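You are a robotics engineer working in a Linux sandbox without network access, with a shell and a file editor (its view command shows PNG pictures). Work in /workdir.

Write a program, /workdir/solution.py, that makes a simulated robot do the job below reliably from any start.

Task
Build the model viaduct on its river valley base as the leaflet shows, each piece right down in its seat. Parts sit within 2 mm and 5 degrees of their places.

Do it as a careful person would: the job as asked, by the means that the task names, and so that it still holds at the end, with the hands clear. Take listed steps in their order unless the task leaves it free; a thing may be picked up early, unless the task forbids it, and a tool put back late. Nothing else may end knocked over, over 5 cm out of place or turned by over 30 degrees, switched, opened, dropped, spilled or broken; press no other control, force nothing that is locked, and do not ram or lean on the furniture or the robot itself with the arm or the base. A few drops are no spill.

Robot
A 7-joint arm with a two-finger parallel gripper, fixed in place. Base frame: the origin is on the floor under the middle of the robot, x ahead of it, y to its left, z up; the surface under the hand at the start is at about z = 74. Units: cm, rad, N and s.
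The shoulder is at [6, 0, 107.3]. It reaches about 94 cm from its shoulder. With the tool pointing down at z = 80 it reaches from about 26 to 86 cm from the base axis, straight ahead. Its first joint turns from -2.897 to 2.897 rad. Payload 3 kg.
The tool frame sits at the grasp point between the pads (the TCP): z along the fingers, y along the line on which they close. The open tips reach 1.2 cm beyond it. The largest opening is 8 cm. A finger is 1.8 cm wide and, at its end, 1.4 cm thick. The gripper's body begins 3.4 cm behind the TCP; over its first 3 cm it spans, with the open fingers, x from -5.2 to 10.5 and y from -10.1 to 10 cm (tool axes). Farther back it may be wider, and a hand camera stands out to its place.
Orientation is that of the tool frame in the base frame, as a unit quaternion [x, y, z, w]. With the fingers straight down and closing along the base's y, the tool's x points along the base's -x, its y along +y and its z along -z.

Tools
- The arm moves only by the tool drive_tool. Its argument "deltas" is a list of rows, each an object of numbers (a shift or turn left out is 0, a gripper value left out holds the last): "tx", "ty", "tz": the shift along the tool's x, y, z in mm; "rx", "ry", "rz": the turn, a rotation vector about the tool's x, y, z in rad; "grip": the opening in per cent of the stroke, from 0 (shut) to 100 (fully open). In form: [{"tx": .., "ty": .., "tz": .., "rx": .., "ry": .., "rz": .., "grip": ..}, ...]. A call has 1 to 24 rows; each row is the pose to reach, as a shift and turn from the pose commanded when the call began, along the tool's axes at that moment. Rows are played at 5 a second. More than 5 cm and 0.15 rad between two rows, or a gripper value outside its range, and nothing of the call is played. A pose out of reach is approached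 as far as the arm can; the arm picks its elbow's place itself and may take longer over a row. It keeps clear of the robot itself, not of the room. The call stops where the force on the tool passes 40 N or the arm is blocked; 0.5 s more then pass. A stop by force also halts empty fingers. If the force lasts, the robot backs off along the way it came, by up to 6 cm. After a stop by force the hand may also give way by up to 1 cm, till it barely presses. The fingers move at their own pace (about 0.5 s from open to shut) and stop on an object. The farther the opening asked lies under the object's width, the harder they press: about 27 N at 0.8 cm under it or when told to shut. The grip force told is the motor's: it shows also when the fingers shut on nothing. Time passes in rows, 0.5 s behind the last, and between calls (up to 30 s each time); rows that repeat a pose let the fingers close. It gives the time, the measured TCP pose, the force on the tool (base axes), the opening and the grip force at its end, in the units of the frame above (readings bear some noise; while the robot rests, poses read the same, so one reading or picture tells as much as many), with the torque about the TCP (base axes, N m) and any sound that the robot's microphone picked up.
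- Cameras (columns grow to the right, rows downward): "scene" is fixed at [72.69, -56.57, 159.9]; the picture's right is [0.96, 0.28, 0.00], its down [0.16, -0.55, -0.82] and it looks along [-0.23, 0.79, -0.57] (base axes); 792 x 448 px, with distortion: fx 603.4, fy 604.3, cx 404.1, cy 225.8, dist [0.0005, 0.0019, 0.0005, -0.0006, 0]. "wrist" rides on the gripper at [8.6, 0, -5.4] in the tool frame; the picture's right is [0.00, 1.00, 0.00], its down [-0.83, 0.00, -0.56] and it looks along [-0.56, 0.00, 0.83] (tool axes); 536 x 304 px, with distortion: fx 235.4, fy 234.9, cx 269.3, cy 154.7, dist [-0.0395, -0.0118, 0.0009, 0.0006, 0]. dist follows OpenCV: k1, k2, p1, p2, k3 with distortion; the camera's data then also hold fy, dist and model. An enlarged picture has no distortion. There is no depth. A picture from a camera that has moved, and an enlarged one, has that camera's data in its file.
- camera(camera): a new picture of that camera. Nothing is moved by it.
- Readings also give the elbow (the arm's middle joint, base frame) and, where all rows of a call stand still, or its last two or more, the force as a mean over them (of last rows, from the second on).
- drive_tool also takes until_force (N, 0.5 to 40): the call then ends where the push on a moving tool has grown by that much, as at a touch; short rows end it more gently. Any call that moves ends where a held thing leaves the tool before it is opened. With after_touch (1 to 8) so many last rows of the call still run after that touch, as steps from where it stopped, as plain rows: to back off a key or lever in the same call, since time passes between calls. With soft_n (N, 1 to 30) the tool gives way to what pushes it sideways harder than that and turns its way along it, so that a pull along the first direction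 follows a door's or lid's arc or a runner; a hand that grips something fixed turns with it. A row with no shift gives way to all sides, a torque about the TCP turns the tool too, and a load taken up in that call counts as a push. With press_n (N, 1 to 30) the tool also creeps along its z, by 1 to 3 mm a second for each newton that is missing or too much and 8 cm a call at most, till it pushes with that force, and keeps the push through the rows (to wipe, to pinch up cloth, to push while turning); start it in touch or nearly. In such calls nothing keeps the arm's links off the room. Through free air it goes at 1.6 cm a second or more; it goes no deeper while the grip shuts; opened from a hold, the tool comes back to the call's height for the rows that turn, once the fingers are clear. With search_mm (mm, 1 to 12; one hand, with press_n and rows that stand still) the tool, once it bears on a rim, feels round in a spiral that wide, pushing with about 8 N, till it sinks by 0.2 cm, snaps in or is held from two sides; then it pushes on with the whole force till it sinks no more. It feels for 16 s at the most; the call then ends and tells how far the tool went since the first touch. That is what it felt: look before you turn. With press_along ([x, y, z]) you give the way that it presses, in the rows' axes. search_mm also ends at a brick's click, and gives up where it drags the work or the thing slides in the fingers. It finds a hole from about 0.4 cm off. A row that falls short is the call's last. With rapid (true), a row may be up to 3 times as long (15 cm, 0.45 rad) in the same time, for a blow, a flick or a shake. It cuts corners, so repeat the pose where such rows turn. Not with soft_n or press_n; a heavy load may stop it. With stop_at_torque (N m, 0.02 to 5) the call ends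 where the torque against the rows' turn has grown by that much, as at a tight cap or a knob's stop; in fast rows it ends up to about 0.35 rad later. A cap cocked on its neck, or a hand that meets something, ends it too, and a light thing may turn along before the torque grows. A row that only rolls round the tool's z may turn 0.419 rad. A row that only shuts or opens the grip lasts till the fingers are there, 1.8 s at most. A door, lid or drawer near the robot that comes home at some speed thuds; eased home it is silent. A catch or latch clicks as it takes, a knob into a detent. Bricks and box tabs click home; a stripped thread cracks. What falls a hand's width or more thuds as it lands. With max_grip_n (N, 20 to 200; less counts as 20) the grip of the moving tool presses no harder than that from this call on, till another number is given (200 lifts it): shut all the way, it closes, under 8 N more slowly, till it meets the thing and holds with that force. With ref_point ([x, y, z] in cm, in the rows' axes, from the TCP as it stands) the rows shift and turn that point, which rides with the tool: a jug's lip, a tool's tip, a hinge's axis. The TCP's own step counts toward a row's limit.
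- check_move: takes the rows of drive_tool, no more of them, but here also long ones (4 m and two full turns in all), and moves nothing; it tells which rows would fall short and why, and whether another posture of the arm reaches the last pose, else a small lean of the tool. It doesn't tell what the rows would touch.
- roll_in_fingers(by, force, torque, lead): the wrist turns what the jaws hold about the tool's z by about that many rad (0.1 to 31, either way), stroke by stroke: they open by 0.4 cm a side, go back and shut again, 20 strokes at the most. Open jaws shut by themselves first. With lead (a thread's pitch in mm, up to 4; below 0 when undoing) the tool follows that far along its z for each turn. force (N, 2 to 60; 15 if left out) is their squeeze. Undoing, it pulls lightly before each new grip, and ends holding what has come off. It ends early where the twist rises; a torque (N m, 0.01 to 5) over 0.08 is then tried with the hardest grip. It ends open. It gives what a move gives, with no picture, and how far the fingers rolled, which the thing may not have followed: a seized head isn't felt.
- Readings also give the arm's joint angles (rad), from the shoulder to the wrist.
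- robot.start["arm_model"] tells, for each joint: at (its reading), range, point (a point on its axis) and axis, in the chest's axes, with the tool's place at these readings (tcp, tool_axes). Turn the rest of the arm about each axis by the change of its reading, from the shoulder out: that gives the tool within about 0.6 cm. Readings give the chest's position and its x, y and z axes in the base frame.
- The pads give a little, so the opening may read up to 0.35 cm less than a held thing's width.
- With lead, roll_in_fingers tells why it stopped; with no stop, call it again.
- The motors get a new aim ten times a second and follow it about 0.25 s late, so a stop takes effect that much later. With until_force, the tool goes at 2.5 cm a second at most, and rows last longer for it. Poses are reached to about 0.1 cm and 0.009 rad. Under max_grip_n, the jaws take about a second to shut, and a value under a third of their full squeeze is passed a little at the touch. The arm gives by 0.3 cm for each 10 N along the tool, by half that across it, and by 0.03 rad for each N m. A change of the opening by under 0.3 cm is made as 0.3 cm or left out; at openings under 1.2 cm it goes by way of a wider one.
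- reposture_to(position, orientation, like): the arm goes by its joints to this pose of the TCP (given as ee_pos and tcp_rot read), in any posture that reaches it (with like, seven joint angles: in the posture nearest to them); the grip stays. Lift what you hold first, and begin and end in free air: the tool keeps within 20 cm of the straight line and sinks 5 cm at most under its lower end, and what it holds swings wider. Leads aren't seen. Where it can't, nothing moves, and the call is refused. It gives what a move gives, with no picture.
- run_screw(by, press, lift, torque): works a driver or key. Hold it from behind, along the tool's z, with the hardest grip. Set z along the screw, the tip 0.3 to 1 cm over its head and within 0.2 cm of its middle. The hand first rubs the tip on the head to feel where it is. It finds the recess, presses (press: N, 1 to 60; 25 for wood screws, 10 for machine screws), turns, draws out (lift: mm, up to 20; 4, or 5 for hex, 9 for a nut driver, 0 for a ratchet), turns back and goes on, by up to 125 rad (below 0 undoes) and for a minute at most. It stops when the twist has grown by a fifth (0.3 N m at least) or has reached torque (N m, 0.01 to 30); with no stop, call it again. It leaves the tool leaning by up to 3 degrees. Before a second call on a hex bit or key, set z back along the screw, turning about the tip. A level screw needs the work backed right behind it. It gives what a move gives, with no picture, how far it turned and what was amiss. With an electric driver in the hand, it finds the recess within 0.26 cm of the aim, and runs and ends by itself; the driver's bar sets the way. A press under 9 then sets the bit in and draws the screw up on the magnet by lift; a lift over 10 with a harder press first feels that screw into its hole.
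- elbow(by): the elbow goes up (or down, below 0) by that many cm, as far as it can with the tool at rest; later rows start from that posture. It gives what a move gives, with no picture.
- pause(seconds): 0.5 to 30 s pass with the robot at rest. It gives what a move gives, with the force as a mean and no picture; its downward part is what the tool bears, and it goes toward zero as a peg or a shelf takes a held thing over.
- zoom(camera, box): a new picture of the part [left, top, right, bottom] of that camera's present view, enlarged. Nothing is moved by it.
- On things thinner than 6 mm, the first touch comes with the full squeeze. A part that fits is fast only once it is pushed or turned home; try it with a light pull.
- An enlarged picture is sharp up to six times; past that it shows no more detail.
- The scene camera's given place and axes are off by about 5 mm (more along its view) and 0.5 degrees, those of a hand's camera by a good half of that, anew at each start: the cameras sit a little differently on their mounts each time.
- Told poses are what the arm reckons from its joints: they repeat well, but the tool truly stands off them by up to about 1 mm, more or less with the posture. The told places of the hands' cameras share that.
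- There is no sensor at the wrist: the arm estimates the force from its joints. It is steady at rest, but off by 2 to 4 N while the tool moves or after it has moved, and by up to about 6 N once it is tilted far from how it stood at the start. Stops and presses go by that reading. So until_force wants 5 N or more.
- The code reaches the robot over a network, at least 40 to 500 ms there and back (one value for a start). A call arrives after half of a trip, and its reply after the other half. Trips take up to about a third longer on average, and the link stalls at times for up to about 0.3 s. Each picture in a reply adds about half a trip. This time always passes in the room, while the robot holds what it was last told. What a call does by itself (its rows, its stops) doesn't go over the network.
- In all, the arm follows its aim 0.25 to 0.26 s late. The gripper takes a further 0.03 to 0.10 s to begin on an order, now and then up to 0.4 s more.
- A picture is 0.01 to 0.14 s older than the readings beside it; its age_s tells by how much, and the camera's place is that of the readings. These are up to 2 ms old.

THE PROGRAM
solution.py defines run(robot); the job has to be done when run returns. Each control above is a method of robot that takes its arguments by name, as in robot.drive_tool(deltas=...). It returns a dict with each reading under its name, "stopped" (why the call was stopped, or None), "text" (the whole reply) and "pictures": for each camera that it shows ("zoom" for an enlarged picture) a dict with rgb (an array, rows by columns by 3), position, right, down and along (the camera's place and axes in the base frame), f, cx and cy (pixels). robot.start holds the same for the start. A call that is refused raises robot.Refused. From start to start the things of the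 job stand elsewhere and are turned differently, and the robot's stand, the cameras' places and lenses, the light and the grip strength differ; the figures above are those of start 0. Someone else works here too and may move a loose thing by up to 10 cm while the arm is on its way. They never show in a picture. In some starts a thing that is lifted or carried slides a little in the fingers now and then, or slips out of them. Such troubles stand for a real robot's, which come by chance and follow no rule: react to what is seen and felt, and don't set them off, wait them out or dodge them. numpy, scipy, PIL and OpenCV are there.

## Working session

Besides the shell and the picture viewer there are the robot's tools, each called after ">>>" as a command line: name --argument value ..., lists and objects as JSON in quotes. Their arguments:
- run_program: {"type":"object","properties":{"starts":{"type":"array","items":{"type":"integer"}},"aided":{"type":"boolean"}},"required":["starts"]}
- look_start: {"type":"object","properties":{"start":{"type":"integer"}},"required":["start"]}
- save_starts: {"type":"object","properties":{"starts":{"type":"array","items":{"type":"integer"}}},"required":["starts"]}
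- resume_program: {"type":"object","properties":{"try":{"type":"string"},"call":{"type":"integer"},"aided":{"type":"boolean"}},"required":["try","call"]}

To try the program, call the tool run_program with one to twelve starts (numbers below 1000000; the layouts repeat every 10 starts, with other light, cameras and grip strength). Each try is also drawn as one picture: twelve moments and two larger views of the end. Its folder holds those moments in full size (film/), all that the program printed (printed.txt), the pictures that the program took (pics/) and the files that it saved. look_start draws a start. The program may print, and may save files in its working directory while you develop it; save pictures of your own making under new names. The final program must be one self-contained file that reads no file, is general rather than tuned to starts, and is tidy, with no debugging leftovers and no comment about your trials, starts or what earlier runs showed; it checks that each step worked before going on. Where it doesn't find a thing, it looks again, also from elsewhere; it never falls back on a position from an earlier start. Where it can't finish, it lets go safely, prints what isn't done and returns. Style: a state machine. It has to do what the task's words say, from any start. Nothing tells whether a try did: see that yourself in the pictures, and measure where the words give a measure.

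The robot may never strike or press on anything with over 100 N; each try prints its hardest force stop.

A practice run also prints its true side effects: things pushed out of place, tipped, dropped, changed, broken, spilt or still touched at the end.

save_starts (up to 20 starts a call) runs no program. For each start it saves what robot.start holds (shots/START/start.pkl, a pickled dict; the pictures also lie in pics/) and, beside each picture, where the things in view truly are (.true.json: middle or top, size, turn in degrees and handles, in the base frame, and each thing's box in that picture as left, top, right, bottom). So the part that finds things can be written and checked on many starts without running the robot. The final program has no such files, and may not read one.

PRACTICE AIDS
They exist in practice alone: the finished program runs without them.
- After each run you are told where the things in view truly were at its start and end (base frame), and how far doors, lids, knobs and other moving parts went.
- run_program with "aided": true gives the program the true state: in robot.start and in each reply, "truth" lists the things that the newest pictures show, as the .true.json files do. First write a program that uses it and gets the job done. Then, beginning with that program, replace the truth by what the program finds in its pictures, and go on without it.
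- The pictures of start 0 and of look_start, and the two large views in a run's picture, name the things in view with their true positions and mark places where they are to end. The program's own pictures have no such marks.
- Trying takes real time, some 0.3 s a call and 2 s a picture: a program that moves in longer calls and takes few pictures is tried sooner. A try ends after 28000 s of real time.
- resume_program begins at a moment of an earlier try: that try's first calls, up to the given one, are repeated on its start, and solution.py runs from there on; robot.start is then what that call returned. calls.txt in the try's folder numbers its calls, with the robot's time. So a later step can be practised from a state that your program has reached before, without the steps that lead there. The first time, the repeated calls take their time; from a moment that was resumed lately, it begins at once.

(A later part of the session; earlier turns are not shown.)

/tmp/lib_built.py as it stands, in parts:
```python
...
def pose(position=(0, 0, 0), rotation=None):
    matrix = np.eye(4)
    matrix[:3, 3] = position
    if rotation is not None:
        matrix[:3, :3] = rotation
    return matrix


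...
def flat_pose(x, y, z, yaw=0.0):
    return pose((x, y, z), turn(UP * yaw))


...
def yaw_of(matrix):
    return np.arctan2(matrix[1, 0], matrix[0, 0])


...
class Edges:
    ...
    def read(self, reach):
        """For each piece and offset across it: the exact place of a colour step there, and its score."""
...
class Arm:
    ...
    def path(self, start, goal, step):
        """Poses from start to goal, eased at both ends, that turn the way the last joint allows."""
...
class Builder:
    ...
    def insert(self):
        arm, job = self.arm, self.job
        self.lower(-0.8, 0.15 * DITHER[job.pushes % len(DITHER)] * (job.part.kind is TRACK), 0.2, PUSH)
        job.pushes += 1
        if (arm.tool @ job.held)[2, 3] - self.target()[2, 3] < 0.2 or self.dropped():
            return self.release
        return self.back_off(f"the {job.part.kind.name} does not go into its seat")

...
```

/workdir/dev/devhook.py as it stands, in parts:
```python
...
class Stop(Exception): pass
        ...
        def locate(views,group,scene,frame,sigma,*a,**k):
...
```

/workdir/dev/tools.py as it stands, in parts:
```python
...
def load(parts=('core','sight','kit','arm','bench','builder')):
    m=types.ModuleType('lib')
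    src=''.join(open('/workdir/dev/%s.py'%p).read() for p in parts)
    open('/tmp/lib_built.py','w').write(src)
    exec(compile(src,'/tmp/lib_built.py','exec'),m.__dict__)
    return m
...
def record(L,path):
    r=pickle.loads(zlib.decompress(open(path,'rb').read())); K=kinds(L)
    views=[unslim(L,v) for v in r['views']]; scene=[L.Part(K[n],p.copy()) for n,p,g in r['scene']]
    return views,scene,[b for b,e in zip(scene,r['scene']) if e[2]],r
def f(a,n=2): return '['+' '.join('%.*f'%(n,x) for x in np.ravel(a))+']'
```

```bash
cd /workdir/dev; cat devhook.py trailer.py build.sh hk_touch.py tools.py lg.py from.sh sub.py; ls /workdir /workdir/runs /workdir/start0 /workdir/shots
```

```text
"""dev-only logging: log.txt, overlays in dbg/, pickled views, state snapshots for resume"""
import os, time, json, pickle, types, traceback, io, zlib
import numpy as np, cv2
import tools
class Stop(Exception): pass
def f(a,n=2): return '['+' '.join('%.*f'%(n,x) for x in np.ravel(a))+']'
def wrap(G):
    L=types.SimpleNamespace(**G)
    def run(robot):
        cfg=json.load(open('/workdir/dev/cfg.json'))
        os.makedirs('dbg',exist_ok=True); os.makedirs('snap',exist_ok=True)
        fh=open('log.txt','w'); t0=time.time(); S=types.SimpleNamespace(calls=0,n=0,clock=0,state='',depth=0,notes=[])
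        def log(*a): print(*a,file=fh,flush=True)
        statics={}
        for k in [v for v in G.values() if isinstance(v,L.Kind)]+list(L.TRAYS):
            statics['k'+k.name]=k; statics['s'+k.name]=k.shape
            for i,g in enumerate(k.grips): statics['g%s%d'%(k.name,i)]=g
        statics['top']=L.TOP; statics['finger']=L.FINGER; statics['palm']=L.PALM
        for k,v in G.items():
            if isinstance(v,type) and v.__module__==L.Kind.__module__: statics['c'+k]=v
        class Proxy:
            Refused=robot.Refused; start=robot.start
            def __getattr__(s,name):
                fn=getattr(robot,name)
                def call(**kw):
                    S.calls+=1; r=fn(**kw); S.clock=r.get('clock',S.clock)
                    if name!='zoom' and 'ee_pos' in r:
                        opt={k:v for k,v in kw.items() if k!='deltas'}
                        T=L.pose(r['ee_pos'],L.Rotation.from_quat(r['tcp_rot']).as_matrix())
                        log('   #%d %s n=%d %s -> %s yaw%.1f lean%.1f F%s gap%.2f/%.0f'%(S.calls,name[:5],len(kw.get('deltas',())),opt or '',f(r['ee_pos']),np.degrees(L.yaw_of(T)),np.degrees(np.arccos(min(1,-T[2,2]))),f(r['contact_force'],1),r['finger_gap'],r['gripper_force']),'J'+f(r['joint angles'],1) if cfg.get('joints') else '',('STOP '+str(r['stopped'])) if r['stopped'] else '', ('SOUND '+str(r['sound'])) if r.get('sound') else '')
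                        if r['stopped'] or cfg.get('text'): log('      TEXT',r['text'][:260].replace('\n',' | '))
                    return r
                return call
        proxy=Proxy(); statics['robot']=proxy
        names={id(v):k[1:] for k,v in statics.items() if k[0]=='s'}
        ids={id(v):k for k,v in statics.items()}
        class P(pickle.Pickler):
            def persistent_id(s,o): return ids.get(id(o))
        class U(pickle.Unpickler):
            def persistent_load(s,k): return statics[k]
        def dump(o,path):
            b=io.BytesIO(); P(b).dump(o); open(path,'wb').write(zlib.compress(b.getvalue(),1))
        def slim(v): return dict(rgb=v.rgb.astype(np.uint8),f=v.f,centre=v.centre,pose=v.pose,screens=[('finger' if b.shape is L.FINGER else 'palm' if b.shape is L.PALM else 'link',b.pose) for b in v.screens])
        loc0,search0,cal0=G['locate'],G['search'],G['calibrate']
        def locate(views,group,scene,frame,sigma,*a,**k):
            if S.depth: return loc0(views,group,scene,frame,sigma,*a,**k)
            before=group[0].pose.copy(); t=time.time()
            rec=dict(views=[slim(v) for v in views],scene=[(names[id(b.shape)],b.pose.copy(),b in group) for b in list(scene)+[g for g in group if g not in scene]],frame=frame,sigma=sigma) if cfg.get('record') else None
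            q=loc0(views,group,scene,frame,sigma,*a,**k); S.n+=1
            tw=L.pose_twist(L.inverse(frame)@group[0].pose@L.inverse(before)@frame)
            name=names[id(group[0].shape)]+('' if hasattr(group[0],'kind') else '(cam)')
            log('   L%03d %s q=%.2f d=%s r=%s (%.1fs)'%(S.n,name,q,f(tw[:3]),f(np.degrees(tw[3:]),1),time.time()-t))
            if rec: rec['q']=q; open('dbg/%03d.pkl'%S.n,'wb').write(zlib.compress(pickle.dumps(rec),1))
            if cfg.get('overlay') or q<0.6:
                sc=[b for b in scene if b not in group]+list(group)
                tools.grid([tools.overlay(L,v,sc,1,group,'L%d %s %s %.2f'%(S.n,S.state,name,q)) for v in views],min(2,len(views)),'dbg/%03d.jpg'%S.n)
            return q
        def search(views,kind,scene,spots,*a,**k):
            S.depth+=1; t=time.time()
            try: r=search0(views,kind,scene,spots,*a,**k)
            finally: S.depth-=1
            log('   search %s spots=%d views=%d (%.1fs):'%(kind.name,sum(map(len,spots.values())),len(views),time.time()-t),' '.join(f(p.pose[:3,3])+'%.1f'%np.degrees(L.yaw_of(p.pose))+('' if p.pose[2,2]>.99 else 'TILT%.0f'%np.degrees(np.arccos(np.clip(p.pose[2,2],-1,1)))) for p in r))
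            return r
        def calibrate(views,bodies,known):
            t=time.time(); S.n+=1
            if cfg.get('record'): open('dbg/%03d_cal.pkl'%S.n,'wb').write(zlib.compress(pickle.dumps(dict(views=[slim(v) for v in views],scene=[(b.kind.name,b.pose.copy(),True) for b in bodies],known=known)),1))
            c=cal0(views,bodies,known); rise=0; tw=L.pose_twist(known@c)
            log('   calibrate %s %s rise %.3f (%.1fs)'%(f(tw[:3],3),f(tw[3:],4),rise,time.time()-t))
            if cfg.get('overlay'): tools.grid([tools.overlay(L,v,bodies,1) for v in views],3,'dbg/%03d_cal.jpg'%S.n)
            return c
        G.update(locate=locate,search=search,calibrate=calibrate)
        B=L.Builder; sb0=B.setback; fo0=L.Arm.follow
        def follow(self,poses,*a,**k):
            r=fo0(self,poses,*a,**k); log('      miss',f(self.tool[:3,3]-poses[-1][:3,3]),f(L.turn_vector(self.tool[:3,:3]@poses[-1][:3,:3].T)*1000,0)) if len(poses) else 0; return r
        L.Arm.follow=follow
        def setback(self,reason,*a,**k):
            log('!! SETBACK',reason); S.notes.append('%d:%s'%(len(self.bench.built),reason)); return sb0(self,reason,*a,**k)
        B.setback=setback
        try:
            if cfg.get('resume'):
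                b=B.__new__(B); d,name=U(io.BytesIO(zlib.decompress(open(cfg['resume'],'rb').read()))).load(); b.__dict__.update(d)
                if b.job: [b.job.__dict__.setdefault(k,0) for k in ("bumps","pushes","shaken")]
                state=getattr(b,cfg.get('resume_state') or name); S.calls=int(os.path.basename(cfg['resume']).split('_')[0])
            else:
                b=B(proxy); state=b.first_state() if hasattr(b,'first_state') else b.find_base
                for fr in b.cameras.frames.values(): fr.rgb=None
            while state:
                S.state=state.__name__; j=b.job
                log('%s  [built %d, clock %.0f, real %.0f, call %d]'%(S.state.upper(),len(b.bench.built),S.clock,time.time()-t0,S.calls),
                    '%s step %s at %s lean %.0f open %s'%(j.part.kind.name,j.step,f(j.part.pose[:3,3]),np.degrees(np.arccos(-j.grip.tool[2,2])),f([j.taking,j.leaving],1)) if j and S.state=='approach' else '')
                if S.state in cfg.get('snap',['select','align']): dump((b.__dict__,S.state),'snap/%04d_%s.pkl'%(S.calls,S.state))
                if S.state=='select' and len(b.bench.built)>=cfg.get('stop_built',99): break
                if len(S.notes)>cfg.get('max_setbacks',99): break
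                if 'hook' in cfg:
                    import importlib; state=importlib.import_module(cfg['hook']).before(L,b,state,S,log,cfg) or state
                state=b.advance(state) if hasattr(b,'advance') else state()
            print('built %d calls %d clock %.0f real %.0f'%(len(b.bench.built),S.calls,S.clock,time.time()-t0),'; '.join(S.notes)[:600])
        except Exception:
            log(traceback.format_exc()); print(traceback.format_exc()[-900:])
        finally:
            G.update(locate=loc0,search=search0,calibrate=cal0); B.setback=sb0; L.Arm.follow=fo0; fh.close()
    return run


# ================= DEV TRAILER (never part of the final file) =================
import sys as _sys
_sys.path.insert(0, '/workdir/dev')
import devhook as _devhook
run = _devhook.wrap(globals())
#!/bin/sh
# build.sh dev|final
cd /workdir/dev
cat core.py sight.py kit.py arm.py bench.py builder.py > ../solution.py
[ "$1" = final ] || cat trailer.py >> ../solution.py
python3 -m py_compile ../solution.py && wc -l ../solution.py
import numpy as np
from tools import f
def before(L,b,state,S,log,cfg):
    if state.__name__!='insert': return
    arm,job=b.arm,b.job; R=b.bench.base.pose[:3,:3]; home=b.hover(0); rot=arm.aim[:3,:3]
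    def go(dx,dy,h,step,**k):
        return arm.move(L.pose(home[:3,3]+R@(dx,dy,0)+L.UP*h,rot),step,**k)
    for dx,dy in cfg['grid']:
        go(dx,dy,1.2,0.4); go(dx,dy,0.85,0.2)
        p0=(arm.tool[:3,3]-home[:3,3])@R
        keep=L.pose(home[:3,3]+R@(dx,dy,0)+L.UP*0.3,rot)
        path=arm.path(arm.aim,keep,0.2)+[keep]*3
        rows=[dict(zip(("tx","ty","tz","rx","ry","rz"),(L.pose_twist(L.inverse(arm.aim)@p)*(10,10,10,1,1,1)).tolist())) for p in path]
        r=arm.robot.drive_tool(deltas=rows); arm.note(r); arm.aim=keep
        log('TOUCH want',f([dx,dy]),'over',f(p0),'at',f((arm.tool[:3,3]-home[:3,3])@R),'F',f(np.array(r['contact_force'])@R,1),'T',f(np.array(r['wrist_torque'])@R))
        rows=[dict(zip(("tx","ty","tz","rx","ry","rz"),(L.pose_twist(L.inverse(arm.aim)@p)*(10,10,10,1,1,1)).tolist())) for p in arm.path(keep,L.raised(keep,0.9),0.3)]
        arm.note(arm.robot.drive_tool(deltas=rows)); arm.aim=L.raised(keep,0.9)
    b.cameras.look('wrist')
    return lambda: None
"""dev-only drawing helpers; takes the module namespace of the built program"""
import numpy as np, cv2, pickle, os, time, types
def load(parts=('core','sight','kit','arm','bench','builder')):
    m=types.ModuleType('lib')
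    src=''.join(open('/workdir/dev/%s.py'%p).read() for p in parts)
    open('/tmp/lib_built.py','w').write(src)
    exec(compile(src,'/tmp/lib_built.py','exec'),m.__dict__)
    return m
def overlay(L,view,bodies,scale=2,group=None,text=None):
    R=L.Rendering(view,bodies)
    im=cv2.resize(view.rgb.astype(np.uint8),None,fx=scale,fy=scale,interpolation=cv2.INTER_CUBIC)
    group=[b for b in (group if group is not None else bodies) if b in R.first]
    if group:
        E=L.Edges(R,group)
        if len(E.points):
            s,w=L.nearest_steps(E.read(4),np.zeros(len(E.points)),1.6)
            for p,n,ww,tr in zip(view.project(E.points),E.normal,w/E.trust,E.trust):
                t=np.array([-n[1],n[0]])*3.5; f=lambda q:tuple(np.round(((q+.5)*scale-.5)*16).astype(int).tolist())
                cv2.line(im,f(p-t),f(p+t),((0,255,255) if tr==1 else (0,255,0)) if ww>.3 else ((255,0,0) if tr==1 else (255,0,255)),1,cv2.LINE_AA,4)
    if text: cv2.putText(im,text,(4,14),cv2.FONT_HERSHEY_SIMPLEX,.45,(0,0,0),3,cv2.LINE_AA); cv2.putText(im,text,(4,14),cv2.FONT_HERSHEY_SIMPLEX,.45,(255,255,0),1,cv2.LINE_AA)
    return im
def grid(ims,cols,out):
    h=max(i.shape[0] for i in ims);w=max(i.shape[1] for i in ims)
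    W=np.zeros((h*((len(ims)+cols-1)//cols),w*cols,3),np.uint8)
    for k,i in enumerate(ims): W[k//cols*h:k//cols*h+i.shape[0],k%cols*w:k%cols*w+i.shape[1]]=i
    cv2.imwrite(out,W[...,::-1])
def toview(L,p,corr=np.eye(4)):
    rgb=p['rgb']
    if p.get('dist') is not None and np.any(p['dist']):
        K=np.array([[p['f'],0,p['cx']-.5],[0,p.get('fy',p['f']),p['cy']-.5],[0,0,1]]); K2=K.copy(); K2[1,1]=p['f']
        rgb=cv2.undistort(rgb,K,np.array(p['dist'],float),None,K2)
    return L.View(rgb,p['f'],(p['cx']-.5,p['cy']-.5),L.camera_pose(p)@corr)
import zlib
def kinds(L): return {k.name:k for k in [v for v in L.__dict__.values() if isinstance(v,L.Kind)]+list(L.TRAYS)}
def unslim(L,d):
    v=L.View(d['rgb'],d['f'],d['centre'],d['pose'].copy()); v.screens=[L.Body(L.FINGER if n=='finger' else L.PALM,p) for n,p in d['screens']]; return v
def record(L,path):
    r=pickle.loads(zlib.decompress(open(path,'rb').read())); K=kinds(L)
    views=[unslim(L,v) for v in r['views']]; scene=[L.Part(K[n],p.copy()) for n,p,g in r['scene']]
    return views,scene,[b for b,e in zip(scene,r['scene']) if e[2]],r
def f(a,n=2): return '['+' '.join('%.*f'%(n,x) for x in np.ravel(a))+']'
import sys,re
# lg.py RUN from_call to_call : compact log
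run=sys.argv[1]; a=int(sys.argv[2]) if len(sys.argv)>2 else 0; b=int(sys.argv[3]) if len(sys.argv)>3 else 1e9
call=0
for l in open(f'/workdir/runs/{run}/log.txt'):
    m=re.search(r'#(\d+) |call (\d+)\]',l)
    if m: call=int(m.group(1) or m.group(2))
    if not a<=call<=b or 'TEXT' in l or ' miss ' in l: continue
    l=l.rstrip().replace("{'until_force': ","uf").replace('}','').replace(' drive ',' ').replace('stopped in row','row').replace('the force on the tool','F')
    l=re.sub(r' \(\d\.\ds\)','',l); l=re.sub(r'  \[built (\d+), clock (\d+), real \d+, call \d+\]',r' b\1 t\2',l); l=re.sub('; the commanded.*','',l)
    if len(sys.argv)<5: l=re.sub(r' J\[.*?\]','',l)
    print(l[:210])
#!/bin/sh
# from.sh RUN built_from [built_to]
n=$(grep "built $2," /workdir/runs/$1/log.txt | head -1 | sed 's/.*call \([0-9]*\)\].*/\1/')
m=$(grep "built ${3:-99}," /workdir/runs/$1/log.txt | head -1 | sed 's/.*call \([0-9]*\)\].*/\1/')
python3 /workdir/dev/lg.py $1 $n ${m:-9999} | sed 's/-0\.0\([] ]\)/0\1/g; s/ 0\.0\([] ]\)/ 0\1/g; s/changed by as much as was asked/rose/' | cut -c1-130
def sub(fn,a,b,cnt=1):
    fn=fn if fn.startswith('/') else '/workdir/dev/'+fn
    s=open(fn).read(); assert a in s,(fn,a); open(fn,'w').write(s.replace(a,b,cnt))
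def cut(fn,a,b,new):
    fn='/workdir/dev/'+fn; s=open(fn).read(); i=s.index(a); j=s.index(b,i) if b else len(s); open(fn,'w').write(s[:i]+new+s[j:])
/workdir:
__pycache__
dev
mont.py
pics
runs
shots
solution.py
start0

/workdir/runs:
002_start0
003_start6
004_start6
005_start6
006_start6
007_start6
008_start6
009_start16
009_start6
010_start6
011_start3
011_start6
012_start1
012_start2
013_start2
013_start4
014_start4
015_start5
015_start7
017_start20
017_start21
017_start22
017_start23
017_start28
017_start29
018_start27
018_start5
019_start30
019_start31
019_start32
019_start33
019_start34
019_start36
020_start34

/workdir/shots:
0
1
2
20
21
22
23
24
25
26
27
28
29
3
4
5
6
7
8
9

/workdir/start0:
pics
```

View /workdir/start0/pics/000_scene.png

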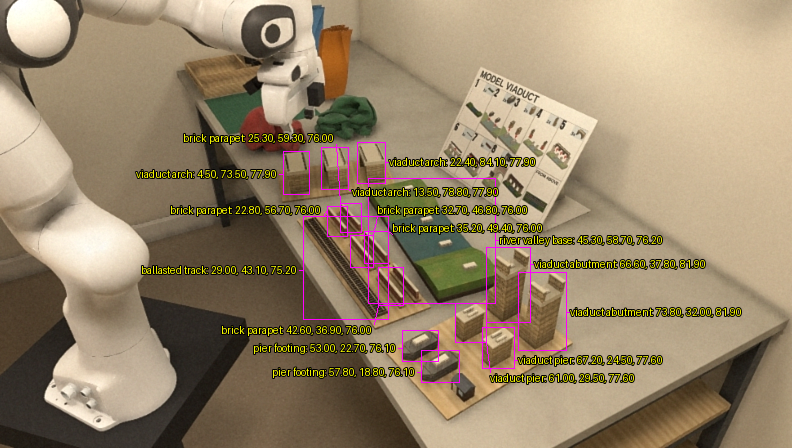

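```bash
cd /workdir; sh dev/from.sh 019_start33 10 12
```

```text
SELECT b10 t349
APPROACH b10 t349 parapet step 10 at [23.39 57.34 75.22] lean 0 open [2.4 2.4]
   #204 n=15  -> [23.44 57.32 80.37] yaw-46.4 lean0.0 F[0.4 0.9 -1.8] gap2.44/0
   L090 parapet q=0.53 d=[0.08 0.03 -0.00] r=[0 0 -0.1]
   L091 parapet q=0.77 d=[0.00 0.00 -0.00] r=[0 0 0]
GRASP b10 t354
   #206 n=6 uf8 -> [23.48 57.28 77.93] yaw-46.5 lean0.1 F[-0.5 0.3 0.1] gap2.44/0
   #207 n=2  -> [23.47 57.27 77.93] yaw-46.5 lean0.1 F[-0.4 0.1 0.1] gap0.55/36
CARRY b10 t357
   #208 n=3  -> [23.43 57.27 79.42] yaw-46.4 lean0.1 F[0.3 0.1 -0.8] gap0.55/36
   #209 n=16  -> [40.30 69.23 96.43] yaw-47.3 lean0.4 F[-0.1 -0.2 -0.1] gap0.55/36
ALIGN b10 t362
   L092 base q=0.77 d=[-0.03 0.05 0.00] r=[0.1 -0.1 0.2]
   L093 parapet q=0.45 d=[-0.01 -0.00 -0.03] r=[0.1 0 0]
   L094 parapet q=0.57 d=[0.00 0.00 -0.00] r=[0.0 0 0]
   L095 parapet q=0.61 d=[-0.04 0.01 0.07] r=[0.2 0.5 -0.1]
   L096 parapet q=0.61 d=[-0.00 0.00 -0.00] r=[0.0 0 0]
   L097 parapet q=0.61 d=[-0.05 0.01 0.07] r=[0.2 0.5 -0.1]
   L098 parapet q=0.61 d=[0.00 0.00 -0.00] r=[0.0 0 0]
   #212 n=9 uf7 -> [40.41 69.16 93.60] yaw-47.3 lean0.3 F[0.5 1.1 -1.2] gap0.55/36
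   L099 base q=0.78 d=[-0.01 0.01 -0.00] r=[0.1 -0.1 0]
   L100 parapet q=0.63 d=[0.00 -0.00 0.01] r=[0.1 -0.1 0.1]
   L101 parapet q=0.62 d=[-0.00 0.00 -0.00] r=[0.0 0 0]
INSERT b10 t366
   #215 n=14 uf14.0 -> [40.37 69.35 92.31] yaw-47.3 lean0.2 F[0.5 -0.2 9.7] gap0.55/36
RELEASE b10 t370
   #216 n=2  -> [40.34 69.34 92.32] yaw-47.3 lean0.2 F[-0.1 0.9 0.3] gap2.44/0
   #217 n=6  -> [37.42 66.56 94.49] yaw-47.3 lean0.3 F[0.6 1.0 -0.2] gap2.44/0
VERIFY b10 t373
   L102 base q=0.68 d=[-0.00 -0.03 -0.08] r=[-0.1 0 -0.1]
   L103 base q=0.68 d=[-0.00 0.00 -0.01] r=[0 0 0]
   L104 parapet q=0.59 d=[-0.05 0.03 0.03] r=[-0.3 0.1 0]
   L105 parapet q=0.53 d=[-0.00 0.00 -0.01] r=[-0.1 0.1 0]
   L106 parapet q=0.66 d=[-0.09 0.06 -0.05] r=[-0.6 0.3 0.1]
   L107 parapet q=0.65 d=[0.00 0.00 -0.00] r=[0 0 0.0]
SELECT b11 t373
APPROACH b11 t373 parapet step 11 at [26.09 59.73 75.22] lean 0 open [2.4 2.4]
   #220 n=8  -> [25.99 59.77 90.33] yaw-46.5 lean0.3 F[0.1 2.2 0] gap2.44/0
   L108 parapet q=0.84 d=[-0.03 0.03 -0.00] r=[0 0 0]
GRASP b11 t377
   #222 n=24 uf8 -> [26.08 59.73 78.80] yaw-46.5 lean0.3 F[-0.8 0.6 -0.7] gap2.44/0
   #223 n=3 uf8 -> [26.06 59.80 77.85] yaw-46.5 lean0.3 F[0.8 -0.3 0.3] gap2.44/0
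   #224 n=2  -> [26.04 59.79 77.85] yaw-46.5 lean0.3 F[0.8 0 0.4] gap0.55/36
CARRY b11 t385
   #225 n=3  -> [26.02 59.75 79.28] yaw-46.5 lean0.3 F[0.2 0.5 1.0] gap0.55/36
   #226 n=19  -> [54.87 53.41 96.46] yaw-47.3 lean0.5 F[-0.2 -0.1 0] gap0.55/36
ALIGN b11 t391
   L109 base q=0.69 d=[-0.00 0.04 -0.04] r=[-0.1 0.1 -0.1]
   L110 base q=0.69 d=[-0.00 0.00 -0.00] r=[0 0 0]
   L111 parapet q=0.69 d=[-0.00 0.00 -0.04] r=[0.1 -0.1 0]
   L112 parapet q=0.70 d=[0.00 -0.00 -0.01] r=[0.0 0 0]
   #229 n=10 uf7 -> [54.74 53.53 93.47] yaw-47.3 lean0.4 F[0.2 1.1 0.2] gap0.55/36
   L113 base q=0.68 d=[-0.02 -0.03 0.00] r=[0.0 0 0.0]
   L114 base q=0.68 d=[-0.00 -0.00 -0.00] r=[0.0 0 0.0]
   L115 parapet q=0.77 d=[0.00 -0.00 0.00] r=[0.0 0.1 0]
INSERT b11 t394
   #232 n=14 uf14.0 -> [54.90 53.52 92.25] yaw-47.3 lean0.4 F[-0.5 1.0 11.8] gap0.55/36
RELEASE b11 t398
   #233 n=2  -> [54.90 53.50 92.26] yaw-47.3 lean0.4 F[0.6 1.3 0.4] gap2.44/0
   #234 n=6  -> [51.84 50.69 94.43] yaw-47.3 lean0.5 F[-0.6 1.9 0.1] gap2.44/0
VERIFY b11 t402
   L116 base q=0.70 d=[0.06 0.03 -0.09] r=[-0.3 0.1 0]
   L117 parapet q=0.59 d=[-0.00 0.02 0.05] r=[0.0 -0.2 0.2]
   L118 parapet q=0.66 d=[0.00 -0.00 0.00] r=[0.0 0 0]
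SELECT b12 t402
APPROACH b12 t402 parapet step 12 at [33.08 47.14 75.22] lean 0 open [2.4 2.4]
```

```bash
cd /workdir; sh dev/from.sh 019_start34 10 11 | head -120
```

```text
SELECT b10 t409
APPROACH b10 t409 parapet step 10 at [22.77 57.91 75.19] lean 8 open [2.4 2.4]
   #212 n=15  -> [22.78 57.92 80.21] yaw-49.0 lean7.9 F[-1.0 0.6 0.7] gap2.38/0
   L092 parapet q=0.78 d=[0.07 -0.01 0.01] r=[0 0 0]
GRASP b10 t414
   #214 n=6 uf8 -> [22.80 57.92 77.84] yaw-49.0 lean7.9 F[-0.7 0.9 0.4] gap2.38/0
   #215 n=2  -> [22.81 57.92 77.87] yaw-48.5 lean7.9 F[-0.4 0.8 0] gap0.54/45
CARRY b10 t418
   #216 n=3  -> [22.78 57.88 79.30] yaw-48.5 lean7.9 F[-0.8 0.9 -0.3] gap0.54/45
   #217 n=17  -> [41.57 70.36 96.37] yaw-49.7 lean7.8 F[-0.4 1.2 0.6] gap0.54/45
ALIGN b10 t424
   L093 base q=0.80 d=[0.01 0.07 0.00] r=[0.0 0 0.0]
   L094 parapet q=0.46 d=[-0.02 -0.05 -0.03] r=[0 -0.3 -0.3]
   L095 parapet q=0.57 d=[-0.00 -0.00 -0.00] r=[0.0 -0.1 0]
   L096 parapet q=0.30 d=[-0.00 -0.05 -0.10] r=[0 -0.9 -0.3]
   L097 parapet q=0.57 d=[0.00 -0.00 -0.00] r=[0.0 0 0]
   L098 parapet q=0.59 d=[0.10 -0.05 -0.39] r=[0.0 -2.3 -0.3]
   L099 parapet q=0.57 d=[0.00 -0.00 -0.00] r=[0 0 0]
   #220 n=9 uf7 -> [41.61 70.17 93.49] yaw-49.7 lean7.8 F[-0.3 0.7 0.9] gap0.54/45
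   L100 base q=0.80 d=[0.02 0.00 -0.03] r=[0 0 -0.1]
   L101 parapet q=0.55 d=[-0.02 -0.00 0.03] r=[-0.2 0 0.4]
   L102 parapet q=0.56 d=[-0.00 -0.01 0.00] r=[-0.1 0 0.1]
   L103 parapet q=0.52 d=[-0.07 -0.00 0.14] r=[-0.2 0.4 0.4]
   L104 parapet q=0.51 d=[-0.00 -0.00 0.00] r=[0 0 0.1]
   L105 parapet q=0.55 d=[-0.12 0.00 0.29] r=[-0.2 1.0 0.3]
   L106 parapet q=0.56 d=[0.00 -0.00 -0.00] r=[0 0 0.0]
INSERT b10 t428
   #223 n=13 uf14.0 -> [41.57 70.37 92.65] yaw-49.7 lean7.8 F[-2.2 0.6 2.1] gap0.54/45 STOP row 13: F rose
   #224 n=5  -> [41.59 70.31 96.42] yaw-49.7 lean7.8 F[-0.4 0.4 -1.2] gap0.54/45
!! SETBACK the parapet does not go into its seat
ALIGN b10 t436
   L107 base q=0.77 d=[0.01 0.01 -0.01] r=[0.1 0 0]
   L108 parapet q=0.34 d=[-0.08 -0.01 -0.43] r=[0.1 -1.0 -0.3]
   L109 parapet q=0.55 d=[0.00 0.00 0.00] r=[0.0 0 0]
   L110 parapet q=0.38 d=[-0.07 -0.02 -0.44] r=[0.0 -0.9 -0.2]
   L111 parapet q=0.56 d=[-0.00 0.00 -0.00] r=[0.0 0 0]
   L112 parapet q=0.42 d=[-0.06 -0.01 -0.30] r=[0.0 0.7 -0.2]
   L113 parapet q=0.56 d=[0.00 0.00 -0.00] r=[0.0 0 0]
   #227 n=11 uf7 -> [41.73 70.09 93.06] yaw-49.7 lean8.0 F[-0.5 0.5 0] gap0.54/45
   L114 base q=0.75 d=[-0.01 -0.03 -0.02] r=[0.1 0 0.1]
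   L115 parapet q=0.50 d=[-0.02 0.00 0.04] r=[-0.1 0.1 0.3]
   L116 parapet q=0.53 d=[-0.00 -0.00 0.01] r=[0 0 0.0]
   L117 parapet q=0.44 d=[0.04 0.01 0.21] r=[0 -1.5 0.3]
   L118 parapet q=0.43 d=[-0.00 -0.00 -0.00] r=[0 0 0]
   L119 parapet q=0.36 d=[-0.02 0.01 0.28] r=[-0.1 2.4 0.3]
   L120 parapet q=0.58 d=[0.00 -0.00 -0.00] r=[0 0 0]
   #230 n=3 uf8 -> [41.52 70.23 93.12] yaw-49.5 lean6.7 F[-0.3 1.6 -1.3] gap0.54/45
   L121 base q=0.79 d=[-0.01 -0.00 0.02] r=[0.0 0 0]
   L122 parapet q=0.50 d=[0.12 0.01 0.42] r=[0.3 -0.7 -0.4]
   L123 parapet q=0.52 d=[0.00 0.00 0.00] r=[0.1 0 -0.1]
   L124 parapet q=0.51 d=[0.26 0.01 0.46] r=[0.2 1.8 -0.4]
   L125 parapet q=0.57 d=[0.00 0.00 -0.00] r=[0.0 0 0]
   L126 parapet q=0.49 d=[0.26 0.01 0.50] r=[0.2 2.2 -0.4]
   L127 parapet q=0.59 d=[0.00 0.00 0.00] r=[0.1 0 -0.1]
INSERT b10 t444
   #233 n=10 uf14.0 -> [41.47 70.39 92.94] yaw-49.4 lean6.4 F[-1.1 0.7 1.2] gap0.54/44 STOP row 9: F rose
   #234 n=5  -> [41.45 70.26 96.42] yaw-49.5 lean7.0 F[-0.9 -0.4 -0.4] gap0.54/45
!! SETBACK the parapet does not go into its seat
ALIGN b10 t450
   L128 base q=0.77 d=[0.00 -0.05 -0.01] r=[0.1 0 -0.1]
   L129 parapet q=0.57 d=[-0.11 0.00 -0.24] r=[0.0 -4.3 0.1]
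   L130 parapet q=0.57 d=[0.00 -0.00 0.00] r=[0.0 0 0.0]
   L131 parapet q=0.36 d=[0.06 0.00 -0.12] r=[0.0 0 0]
   L132 parapet q=0.51 d=[0.00 0.00 -0.00] r=[0.0 0 0]
   L133 parapet q=0.51 d=[0.01 0.00 -0.06] r=[0.0 -0.2 0]
   L134 parapet q=0.51 d=[0.00 0.00 -0.01] r=[0.0 0 0]
   #237 n=2 uf8 -> [41.67 70.02 96.28] yaw-50.1 lean1.9 F[0.1 0.5 -0.4] gap0.54/45
   L135 base q=0.76 d=[-0.04 -0.03 0.01] r=[0.0 0 0]
   L136 parapet q=0.51 d=[0.02 0.01 -0.02] r=[0.2 0.1 -0.2]
   L137 parapet q=0.52 d=[0.01 0.00 -0.01] r=[0.0 0 -0.1]
   L138 parapet q=0.53 d=[0.10 -0.00 -0.11] r=[0.1 0.5 -0.2]
   L139 parapet q=0.54 d=[0.00 0.00 0.00] r=[0.0 0 0]
   L140 parapet q=0.40 d=[0.17 0.00 0.06] r=[0.1 3.6 -0.2]
   L141 parapet q=0.55 d=[0.00 0.00 -0.00] r=[0.0 0 0]
   #240 n=10 uf7 -> [41.68 70.11 93.33] yaw-49.9 lean1.9 F[0.1 1.1 0.3] gap0.54/45
   L142 base q=0.78 d=[0.04 0.03 -0.00] r=[0.0 0 0]
   L143 parapet q=0.52 d=[-0.01 0.01 0.02] r=[0.1 0 -0.1]
   L144 parapet q=0.52 d=[-0.00 0.00 0.00] r=[0.0 0 0]
   L145 parapet q=0.48 d=[-0.06 0.00 0.11] r=[0.1 0 -0.1]
   L146 parapet q=0.56 d=[-0.00 0.00 0.00] r=[0.0 0 0]
   L147 parapet q=0.47 d=[-0.07 0.00 0.13] r=[0.1 0 -0.1]
   L148 parapet q=0.55 d=[-0.00 0.00 0.00] r=[0.0 0 0]
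INSERT b10 t458
   #243 n=13 uf14.0 -> [41.66 70.25 92.87] yaw-50.0 lean2.2 F[-1.2 0.6 1.2] gap0.54/45 STOP row 11: F rose
   #244 n=5  -> [41.52 70.25 96.12] yaw-50.1 lean1.9 F[-0.5 2.2 -0.2] gap0.54/45
!! SETBACK the parapet does not go into its seat
ALIGN b10 t465
   L149 base q=0.74 d=[-0.04 -0.06 -0.00] r=[0.1 0 0]
   L150 parapet q=0.46 d=[0.15 -0.01 -0.07] r=[-0.2 -1.8 0.2]
   L151 parapet q=0.65 d=[-0.00 -0.00 0.00] r=[0 0 0]
   #247 n=2 uf8 -> [41.39 70.33 96.02] yaw-49.5 lean0.3 F[-1.1 1.2 0.1] gap0.54/45
   L152 base q=0.73 d=[-0.00 -0.00 0.00] r=[0.0 0 0]
   L153 parapet q=0.61 d=[-0.03 0.01 0.07] r=[-0.1 0.2 0.1]
   L154 parapet q=0.62 d=[-0.01 0.00 0.02] r=[0 0 0.0]
   #250 n=9 uf7 -> [41.55 70.25 93.33] yaw-49.7 lean0.4 F[0.6 0.3 -0.4] gap0.54/45
   L155 base q=0.75 d=[0.03 0.01 0.00] r=[0.1 0 0]
   L156 parapet q=0.53 d=[-0.01 -0.01 0.03] r=[0.0 -0.1 0.1]
   L157 parapet q=0.53 d=[-0.00 -0.00 0.00] r=[0.0 0 0]
   L158 parapet q=0.46 d=[-0.06 -0.00 0.07] r=[0.0 -0.6 0]
   L159 parapet q=0.55 d=[-0.00 -0.00 0.00] r=[0.0 0 0]
   L160 parapet q=0.41 d=[0.20 0.00 0.12] r=[0 -0.3 0]
   L161 parapet q=0.33 d=[0.00 -0.00 0.00] r=[0 0 0.0]
INSERT b10 t471
   #253 n=13 uf14.0 -> [41.54 70.41 92.84] yaw-49.7 lean0.5 F[-0.4 -1.1 3.5] gap0.50/45 STOP row 12: F rose
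   #254 n=5  -> [41.39 70.42 96.25] yaw-49.7 lean0.5 F[-1.2 0.9 -0.3] gap0.50/45
!! SETBACK the parapet does not go into its seat
ALIGN b10 t478
   L162 base q=0.75 d=[-0.04 -0.05 -0.02] r=[0.1 0 0.1]
   L163 parapet q=0.42 d=[0.17 -0.00 -0.02] r=[0.1 0.5 -0.4]
   L164 parapet q=0.70 d=[0.00 0.00 -0.00] r=[0.0 0 0]
   #257 n=10 uf7 -> [41.41 70.40 93.36] yaw-49.8 lean0.5 F[0.6 2.6 0.8] gap0.50/45
   L165 base q=0.75 d=[-0.00 -0.03 0.03] r=[0.1 0 0.0]
   L166 parapet q=0.52 d=[-0.01 -0.00 0.03] r=[-0.2 0 0.4]
   L167 parapet q=0.55 d=[-0.00 -0.00 0.01] r=[0 0 0.1]
   L168 parapet q=0.30 d=[-0.09 -0.01 0.17] r=[-0.2 0.1 0.4]
   L169 parapet q=0.58 d=[-0.00 -0.00 0.00] r=[0 0 0.1]
   L170 parapet q=0.40 d=[-0.08 0.01 0.50] r=[-0.2 4.0 0.3]
   L171 parapet q=0.59 d=[0.00 0.00 0.00] r=[0 0 0.0]
INSERT b10 t482
   #260 n=13 uf14.0 -> [41.28 70.53 92.86] yaw-49.8 lean0.3 F[-0.6 0.5 1.5] gap0.50/45 STOP row 10: F rose
```

```bash
cd /workdir; grep TOUCH runs/020_start34/log.txt; ls runs/019_start34 runs/019_start34/dbg | head -30; python3 - <<'E'
import json,glob
print(json.load(open(glob.glob('/workdir/shots/5/pics/*scene*.true.json')[0]))[:3] if 0 else open(glob.glob('/workdir/shots/5/pics/*scene*.true.json')[0]).read()[:1500])
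E
```

```text
TOUCH want [0.10 0.00] over [0.16 0.04 0.81] at [0.12 0.05 0.60] F [-1.1 -0.9 4.2] T [-0.11 -0.39 0.02]
TOUCH want [0.10 -0.10] over [0.15 -0.09 0.88] at [0.10 -0.05 0.55] F [-1.5 0.1 3.5] T [-0.06 -0.30 0.20]
TOUCH want [0.00 -0.10] over [0.02 -0.10 0.81] at [-0.00 -0.05 0.57] F [-0.6 -0.4 3.2] T [-0.03 -0.01 0.08]
TOUCH want [0.00 0.00] over [0.00 0.03 0.85] at [0.02 -0.02 0.57] F [-0.4 -0.0 3.6] T [-0.07 -0.30 0.16]
TOUCH want [0.05 0.05] over [0.00 0.08 0.92] at [0.01 0.14 0.88] F [-0.7 0.1 10.0] T [-0.16 -0.25 0.13]
TOUCH want [0.10 0.10] over [0.06 0.11 0.94] at [0.07 0.11 0.90] F [-1.8 0.1 9.4] T [-0.26 -0.38 0.03]
TOUCH want [0.00 0.10] over [-0.01 0.09 0.96] at [-0.01 0.11 0.91] F [-2.6 0.5 9.8] T [-0.04 -0.23 0.08]
TOUCH want [0.20 0.00] over [0.20 0.01 0.91] at [0.20 0.03 0.83] F [-1.5 -1.3 9.0] T [-0.03 -0.38 0.12]
TOUCH want [0.20 -0.10] over [0.19 -0.12 0.90] at [0.17 -0.08 0.84] F [-1.5 -0.2 9.1] T [-0.09 -0.33 0.04]
TOUCH want [0.10 -0.20] over [0.11 -0.19 0.93] at [0.09 -0.17 0.83] F [-0.5 1.9 9.3] T [-0.11 -0.43 0.09]
TOUCH want [0.00 -0.20] over [-0.01 -0.21 0.88] at [0.01 -0.17 0.82] F [-2.4 0.1 8.6] T [-0.11 -0.61 0.14]
TOUCH want [-0.10 -0.10] over [-0.06 -0.10 0.81] at [-0.13 -0.09 0.30] F [-1.0 0.2 1.6] T [-0.13 0.14 0.07]
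TOUCH want [-0.10 0.00] over [-0.09 -0.03 0.84] at [-0.13 -0.02 0.33] F [-0.7 -0.4 0.2] T [-0.09 0.16 0.31]
TOUCH want [0.30 -0.05] over [0.28 -0.07 0.89] at [0.29 0.03 0.84] F [-0.8 -0.8 7.4] T [-0.19 -0.35 0.13]
TOUCH want [0.10 0.20] over [0.16 0.16 0.92] at [0.09 0.31 0.89] F [-0.2 -1.8 8.4] T [-0.01 -0.07 0.27]
TOUCH want [0.10 -0.30] over [0.10 -0.27 0.94] at [0.10 -0.27 0.93] F [-0.6 0.6 8.6] T [-0.19 -0.02 0.29]
TOUCH want [-0.20 -0.05] over [-0.20 -0.06 0.80] at [-0.18 -0.08 0.31] F [-0.9 0.8 -0.8] T [-0.07 0.02 0.09]
TOUCH want [0.10 -0.05] over [0.16 -0.01 0.93] at [0.11 -0.02 0.81] F [-0.2 0.9 8.6] T [-0.07 -0.55 0.15]
runs/019_start34:
calls.txt
dbg
film
film.png
log.txt
pics
printed.txt
snap
solution.py

runs/019_start34/dbg:
001.pkl
002_cal.pkl
003.pkl
004_cal.pkl
005.pkl
006.pkl
007.pkl
008.pkl
009.pkl
010.pkl
011.pkl
012.pkl
013.pkl
014.pkl
015.pkl
016.pkl
017.pkl
018.pkl
{"time_s": 0.0, "things": [{"name": "river valley base", "centre": [45.1, 57.9, 76.2], "size": [44.0, 15.0, 4.4], "yaw": -40.0, "tilt": 0, "foot_top_z": [74.0, 78.4], "box": [438, 190, 521, 343]}, {"name": "pier footing", "centre": [51.9, 25.2, 76.1], "size": [3.2, 8.6, 3.0], "yaw": -46.0, "tilt": 0, "foot_top_z": [74.6, 77.6], "box": [340, 330, 387, 356]}, {"name": "viaduct pier", "centre": [60.7, 31.0, 77.6], "size": [2.8, 5.3, 6.1], "yaw": -46.0, "tilt": 0, "foot_top_z": [74.6, 80.7], "box": [401, 337, 434, 374]}, {"name": "viaduct abutment", "centre": [67.3, 38.5, 81.9], "size": [4.7, 5.8, 14.6], "yaw": -46.0, "tilt": 0, "foot_top_z": [74.6, 89.2], "box": [460, 308, 501, 370]}, {"name": "pier footing", "centre": [56.2, 20.8, 76.1], "size": [3.2, 8.6, 3.0], "yaw": -46.0, "tilt": 0, "foot_top_z": [74.6, 77.6], "box": [330, 357, 378, 385]}, {"name": "viaduct pier", "centre": [66.2, 25.3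, 77.6], "size": [2.8, 5.3, 6.1], "yaw": -46.0, "tilt": 0, "foot_top_z": [74.6, 80.7], "box": [389, 375, 426, 415]}, {"name": "viaduct abutment", "centre": [73.7, 32.0, 81.9], "size": [4.7, 5.8, 14.6], "yaw": -46.0, "tilt": 0, "foot_top_z": [74.6, 89.2], "box": [451, 355, 497, 437]}, {"name": "viaduct arch", "centre": [7.0, 73.6, 77.9], "size": [10.7, 5.8, 6.6], "yaw": -54.0, "tilt": 0, "foot_top_z": [74.6, 81.2], "box": [418, 133, 449, 175]}, {"name": "viaduct arch", "centre": [15.3, 79.7, 77.9], "size": [10.7, 5.8, 6.6], "yaw": -54.0, "tilt": 0, "foot_top_z": [74.6, 81.2], "box": [455, 139, 
```

```bash
cd /workdir; cat dev/slides.py; python3 dev/slides.py runs/01[1-9]*
```

```text
import re,sys,glob,numpy as np
for r in sys.argv[1:]:
    st='';first=False;acc=None
    for l in open(r+'/log.txt'):
        m=re.match(r'([A-Z_]+)  \[built (\d+)',l)
        if m:
            prev,st,b=st,m.group(1),m.group(2); first=prev=='CARRY' and st in('ALIGN','SET_DOWN'); last=None
        m=re.match(r'   L(\d+) (.*) q=(\S+) d=\[(.*?)\] r=\[(.*?)\]',l)
        if m and first and m.group(2)!='base':
            d=np.array(m.group(4).split(),float); rr=np.array(m.group(5).split(),float)
            if float(m.group(3))>0.4:
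                first=False
                if abs(d).max()>0.2 or abs(rr).max()>1.5: print(r[5:],b,l.strip()[:90])
        if 'slipped' in l or 'not where' in l or 'SOUND' in l: print(r[5:],b,l.strip()[:40],l.strip()[-60:] if 'SOUND' in l else '')
012_start2 9 !! SETBACK the part slipped out 
013_start4 5 L053 abutment q=0.76 d=[0.11 -0.03 0.37] r=[-0.2 -0.4 0.0] (0.1s)
015_start7 0 L019 pier footing q=0.77 d=[0.01 -0.06 1.39] r=[0.2 -0.2 -0.1] (0.1s)
018_start5 8 L070 arch q=0.77 d=[0.11 -0.02 0.55] r=[0.0 -1.5 0.1] (0.1s)
018_start5 9 L081 track q=0.85 d=[-0.00 -0.02 0.29] r=[0.6 -0.5 0.2] (0.1s)
019_start31 14 L168 parapet q=0.67 d=[0.04 -0.08 0.36] r=[0.0 0.2 -0.1] (0.1s)
019_start31 16 !! SETBACK the hut slipped out 
019_start36 1 !! SETBACK the pier footing is not where 
019_start36 5 L054 abutment q=0.78 d=[-0.06 -0.05 0.38] r=[-0.2 -0.5 -0.2] (0.1s)
019_start36 7 !! SETBACK the arch slipped out 
019_start36 8 L088 arch q=0.63 d=[0.05 0.06 0.03] r=[0.3 -2.5 -0.4] (0.2s)
```

```bash
cd /workdir; for r in runs/01[1-9]*; do echo $r $(grep -c '^CARRY' $r/log.txt) $(grep '^APPROACH' $r/log.txt | grep -c parapet); done; sh dev/from.sh 019_start36 16 | tail -12; sh dev/from.sh 019_start31 16 | head -40
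```

```text
runs/011_start3 9 0
runs/011_start6 6 0
runs/012_start1 11 0
runs/012_start2 11 0
runs/013_start2 12 1
runs/013_start4 11 0
runs/014_start4 4 3
runs/015_start5 0 0
runs/015_start7 1 0
runs/017_start20 0 0
runs/017_start21 0 0
runs/017_start22 0 0
runs/017_start23 0 0
runs/017_start28 0 0
runs/017_start29 0 0
runs/018_start27 18 6
runs/018_start5 17 6
runs/019_start30 13 2
runs/019_start31 18 6
runs/019_start32 11 0
runs/019_start33 18 6
runs/019_start34 12 1
runs/019_start36 18 6
SELECT b16 t650
!! SETBACK no hut can be taken
GIVE_UP b16 t650
SELECT b16 t522
APPROACH b16 t522 hut step 16 at [60.11 15.28 74.56] lean 20 open [5.6 5.6]
   #330 n=24  -> [60.18 15.33 84.80] yaw-134.6 lean19.9 F[-1.1 -0.5 0.3] gap5.64/0
   #331 n=2  -> [60.14 15.23 81.21] yaw-134.6 lean19.8 F[-1.3 -0.6 -1.6] gap5.64/0
   L219 hut q=0.80 d=[-0.01 -0.03 0.02] r=[0.1 0 0.3]
GRASP b16 t529
   #333 n=10 uf8 -> [60.13 15.27 77.02] yaw-134.1 lean19.8 F[-0.7 -1.1 0.1] gap5.64/0
   #334 n=2  -> [60.12 15.27 77.04] yaw-134.1 lean19.8 F[0.1 -0.1 0.4] gap3.72/41
CARRY b16 t533
   #335 n=3  -> [60.06 15.28 78.55] yaw-134.1 lean19.8 F[-1.1 0.3 -2.2] gap3.72/41
   #336 n=24  -> [58.09 18.66 89.77] yaw-134.8 lean19.9 F[-2.0 0.3 0.7] gap0.00/30 STOP row 7: the held thing left the tool
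!! SETBACK the hut slipped out
SEEK b16 t536
   #337 n=3  -> [58.01 18.69 95.03] yaw-134.8 lean19.9 F[-1.9 -1.7 0.3] gap8.01/0
   #338 n=9  -> [55.71 9.54 96.06] yaw-105.1 lean0.2 F[-2.4 -0.5 0.2] gap8.01/0
   #340 n=20  -> [49.59 22.68 95.98] yaw154.7 lean0.2 F[-2.2 0.9 0.5] gap8.01/0
   #342 n=24  -> [55.54 24.87 95.96] yaw-77.7 lean0.1 F[-1.7 -0.7 -1.8] gap8.01/0
   #343 n=24  -> [61.89 27.09 95.91] yaw60.8 lean0.0 F[-2.2 0.1 0.2] gap8.01/0
   #344 n=2  -> [62.05 27.12 96.03] yaw64.6 lean0.2 F[-1.7 0.2 -1.5] gap8.01/0
   search hut spots=5140 views=3 (19.9s): [59.00 16.20 76.32]-35.2TILT88
SELECT b16 t556
!! SETBACK no hut can be taken
GIVE_UP b16 t556
```

```bash
cd /workdir/dev; echo '{"overlay":0,"record":1,"joints":1,"max_setbacks":9}' > cfg.json; mkdir -p ../old; cp -r /workdir/dev /workdir/old/ctx3 2>/dev/null; cat > /tmp/hut.py <<'E'
import sys; sys.path.insert(0,'/workdir/dev')
import tools, numpy as np, glob
L=tools.load()
for r in sorted(glob.glob('/workdir/runs/01[789]*')):
    fs=sorted(glob.glob(r+'/dbg/*_cal.pkl'))
    if len(fs)<2: continue
    views,scene,_,rec=tools.record(L,fs[1])
    hut=[b for b in scene if b.kind is L.HUT]
    if not hut: print(r,'no hut'); continue
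    hut=hut[0]; p=hut.pose.copy(); qs=[]
    for e in (0,np.pi):
        hut.pose=p@L.flat_pose(0,0,0,e)
        qs.append(L.locate(views,[hut],scene,hut.pose,np.array([.1,.1,.04,.001,.001,.02])))
    print(r[14:],tools.f(p[:3,3]),'%.0f'%np.degrees(L.yaw_of(p)),tools.f(qs))
for k in L.PIECES:
    print(k.name,[tools.f(r[2,:],2) for r in k.rests], len(k.skin))
print(len(L.PALM_SKIN),len(L.FINGER_SKIN))
E
python3 /tmp/hut.py
```

```text
017_start20 [62.84 14.85 74.60] -40 [0.69 0.67]
017_start21 [60.11 15.22 74.60] -44 [0.70 0.74]
017_start22 [59.48 14.15 74.56] 137 [0.79 0.79]
017_start23 [60.45 16.80 74.53] -49 [0.65 0.64]
017_start28 [60.91 15.51 74.59] -44 [0.81 0.75]
017_start29 [61.71 16.74 74.60] -43 [0.69 0.69]
018_start27 [61.14 16.36 74.56] -46 [0.71 0.70]
018_start5 [60.68 16.24 74.59] 135 [0.63 0.61]
019_start30 [62.71 14.93 74.58] -39 [0.74 0.68]
019_start31 [60.12 15.31 74.56] -45 [0.80 0.68]
019_start32 [59.43 14.20 74.59] 137 [0.76 0.75]
019_start33 [60.27 16.51 74.65] -48 [0.66 0.73]
019_start34 [62.50 14.34 74.59] -36 [0.80 0.84]
019_start36 [58.42 15.69 74.58] 132 [0.82 0.84]
pier footing ['[0.00 0.00 1.00 0.00]', '[1.00 0.00 0.00 1.60]', '[0.59 0.00 -0.81 2.72]'] 181
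pier ['[0.00 0.00 1.00 0.00]', '[1.00 0.00 0.03 1.25]', '[0.00 1.00 0.03 2.50]'] 227
abutment ['[0.00 0.00 1.00 0.00]', '[0.99 0.00 -0.14 3.71]', '[0.00 1.00 0.04 2.50]', '[0.00 -1.00 0.04 2.50]', '[-1.00 0.00 0.00 1.69]'] 544
arch ['[0.00 0.00 1.00 0.00]', '[1.00 0.00 0.00 5.36]', '[0.00 1.00 0.07 2.49]', '[-0.00 0.00 -1.00 6.62]'] 605
track ['[0.00 0.00 1.00 0.00]', '[-0.00 0.00 -1.00 1.31]'] 600
parapet ['[0.00 0.00 1.00 0.00]', '[0.00 1.00 0.00 0.29]'] 93
hut ['[0.00 0.00 1.00 0.00]', '[1.00 0.00 0.04 1.80]', '[0.00 1.00 0.03 1.22]', '[0.00 0.52 -0.85 2.82]', '[0.00 -0.52 -0.85 2.82]', '[0.00 -1.00 0.04 1.20]', '[-1.00 0.00 0.04 1.80]'] 104
1628 347
```

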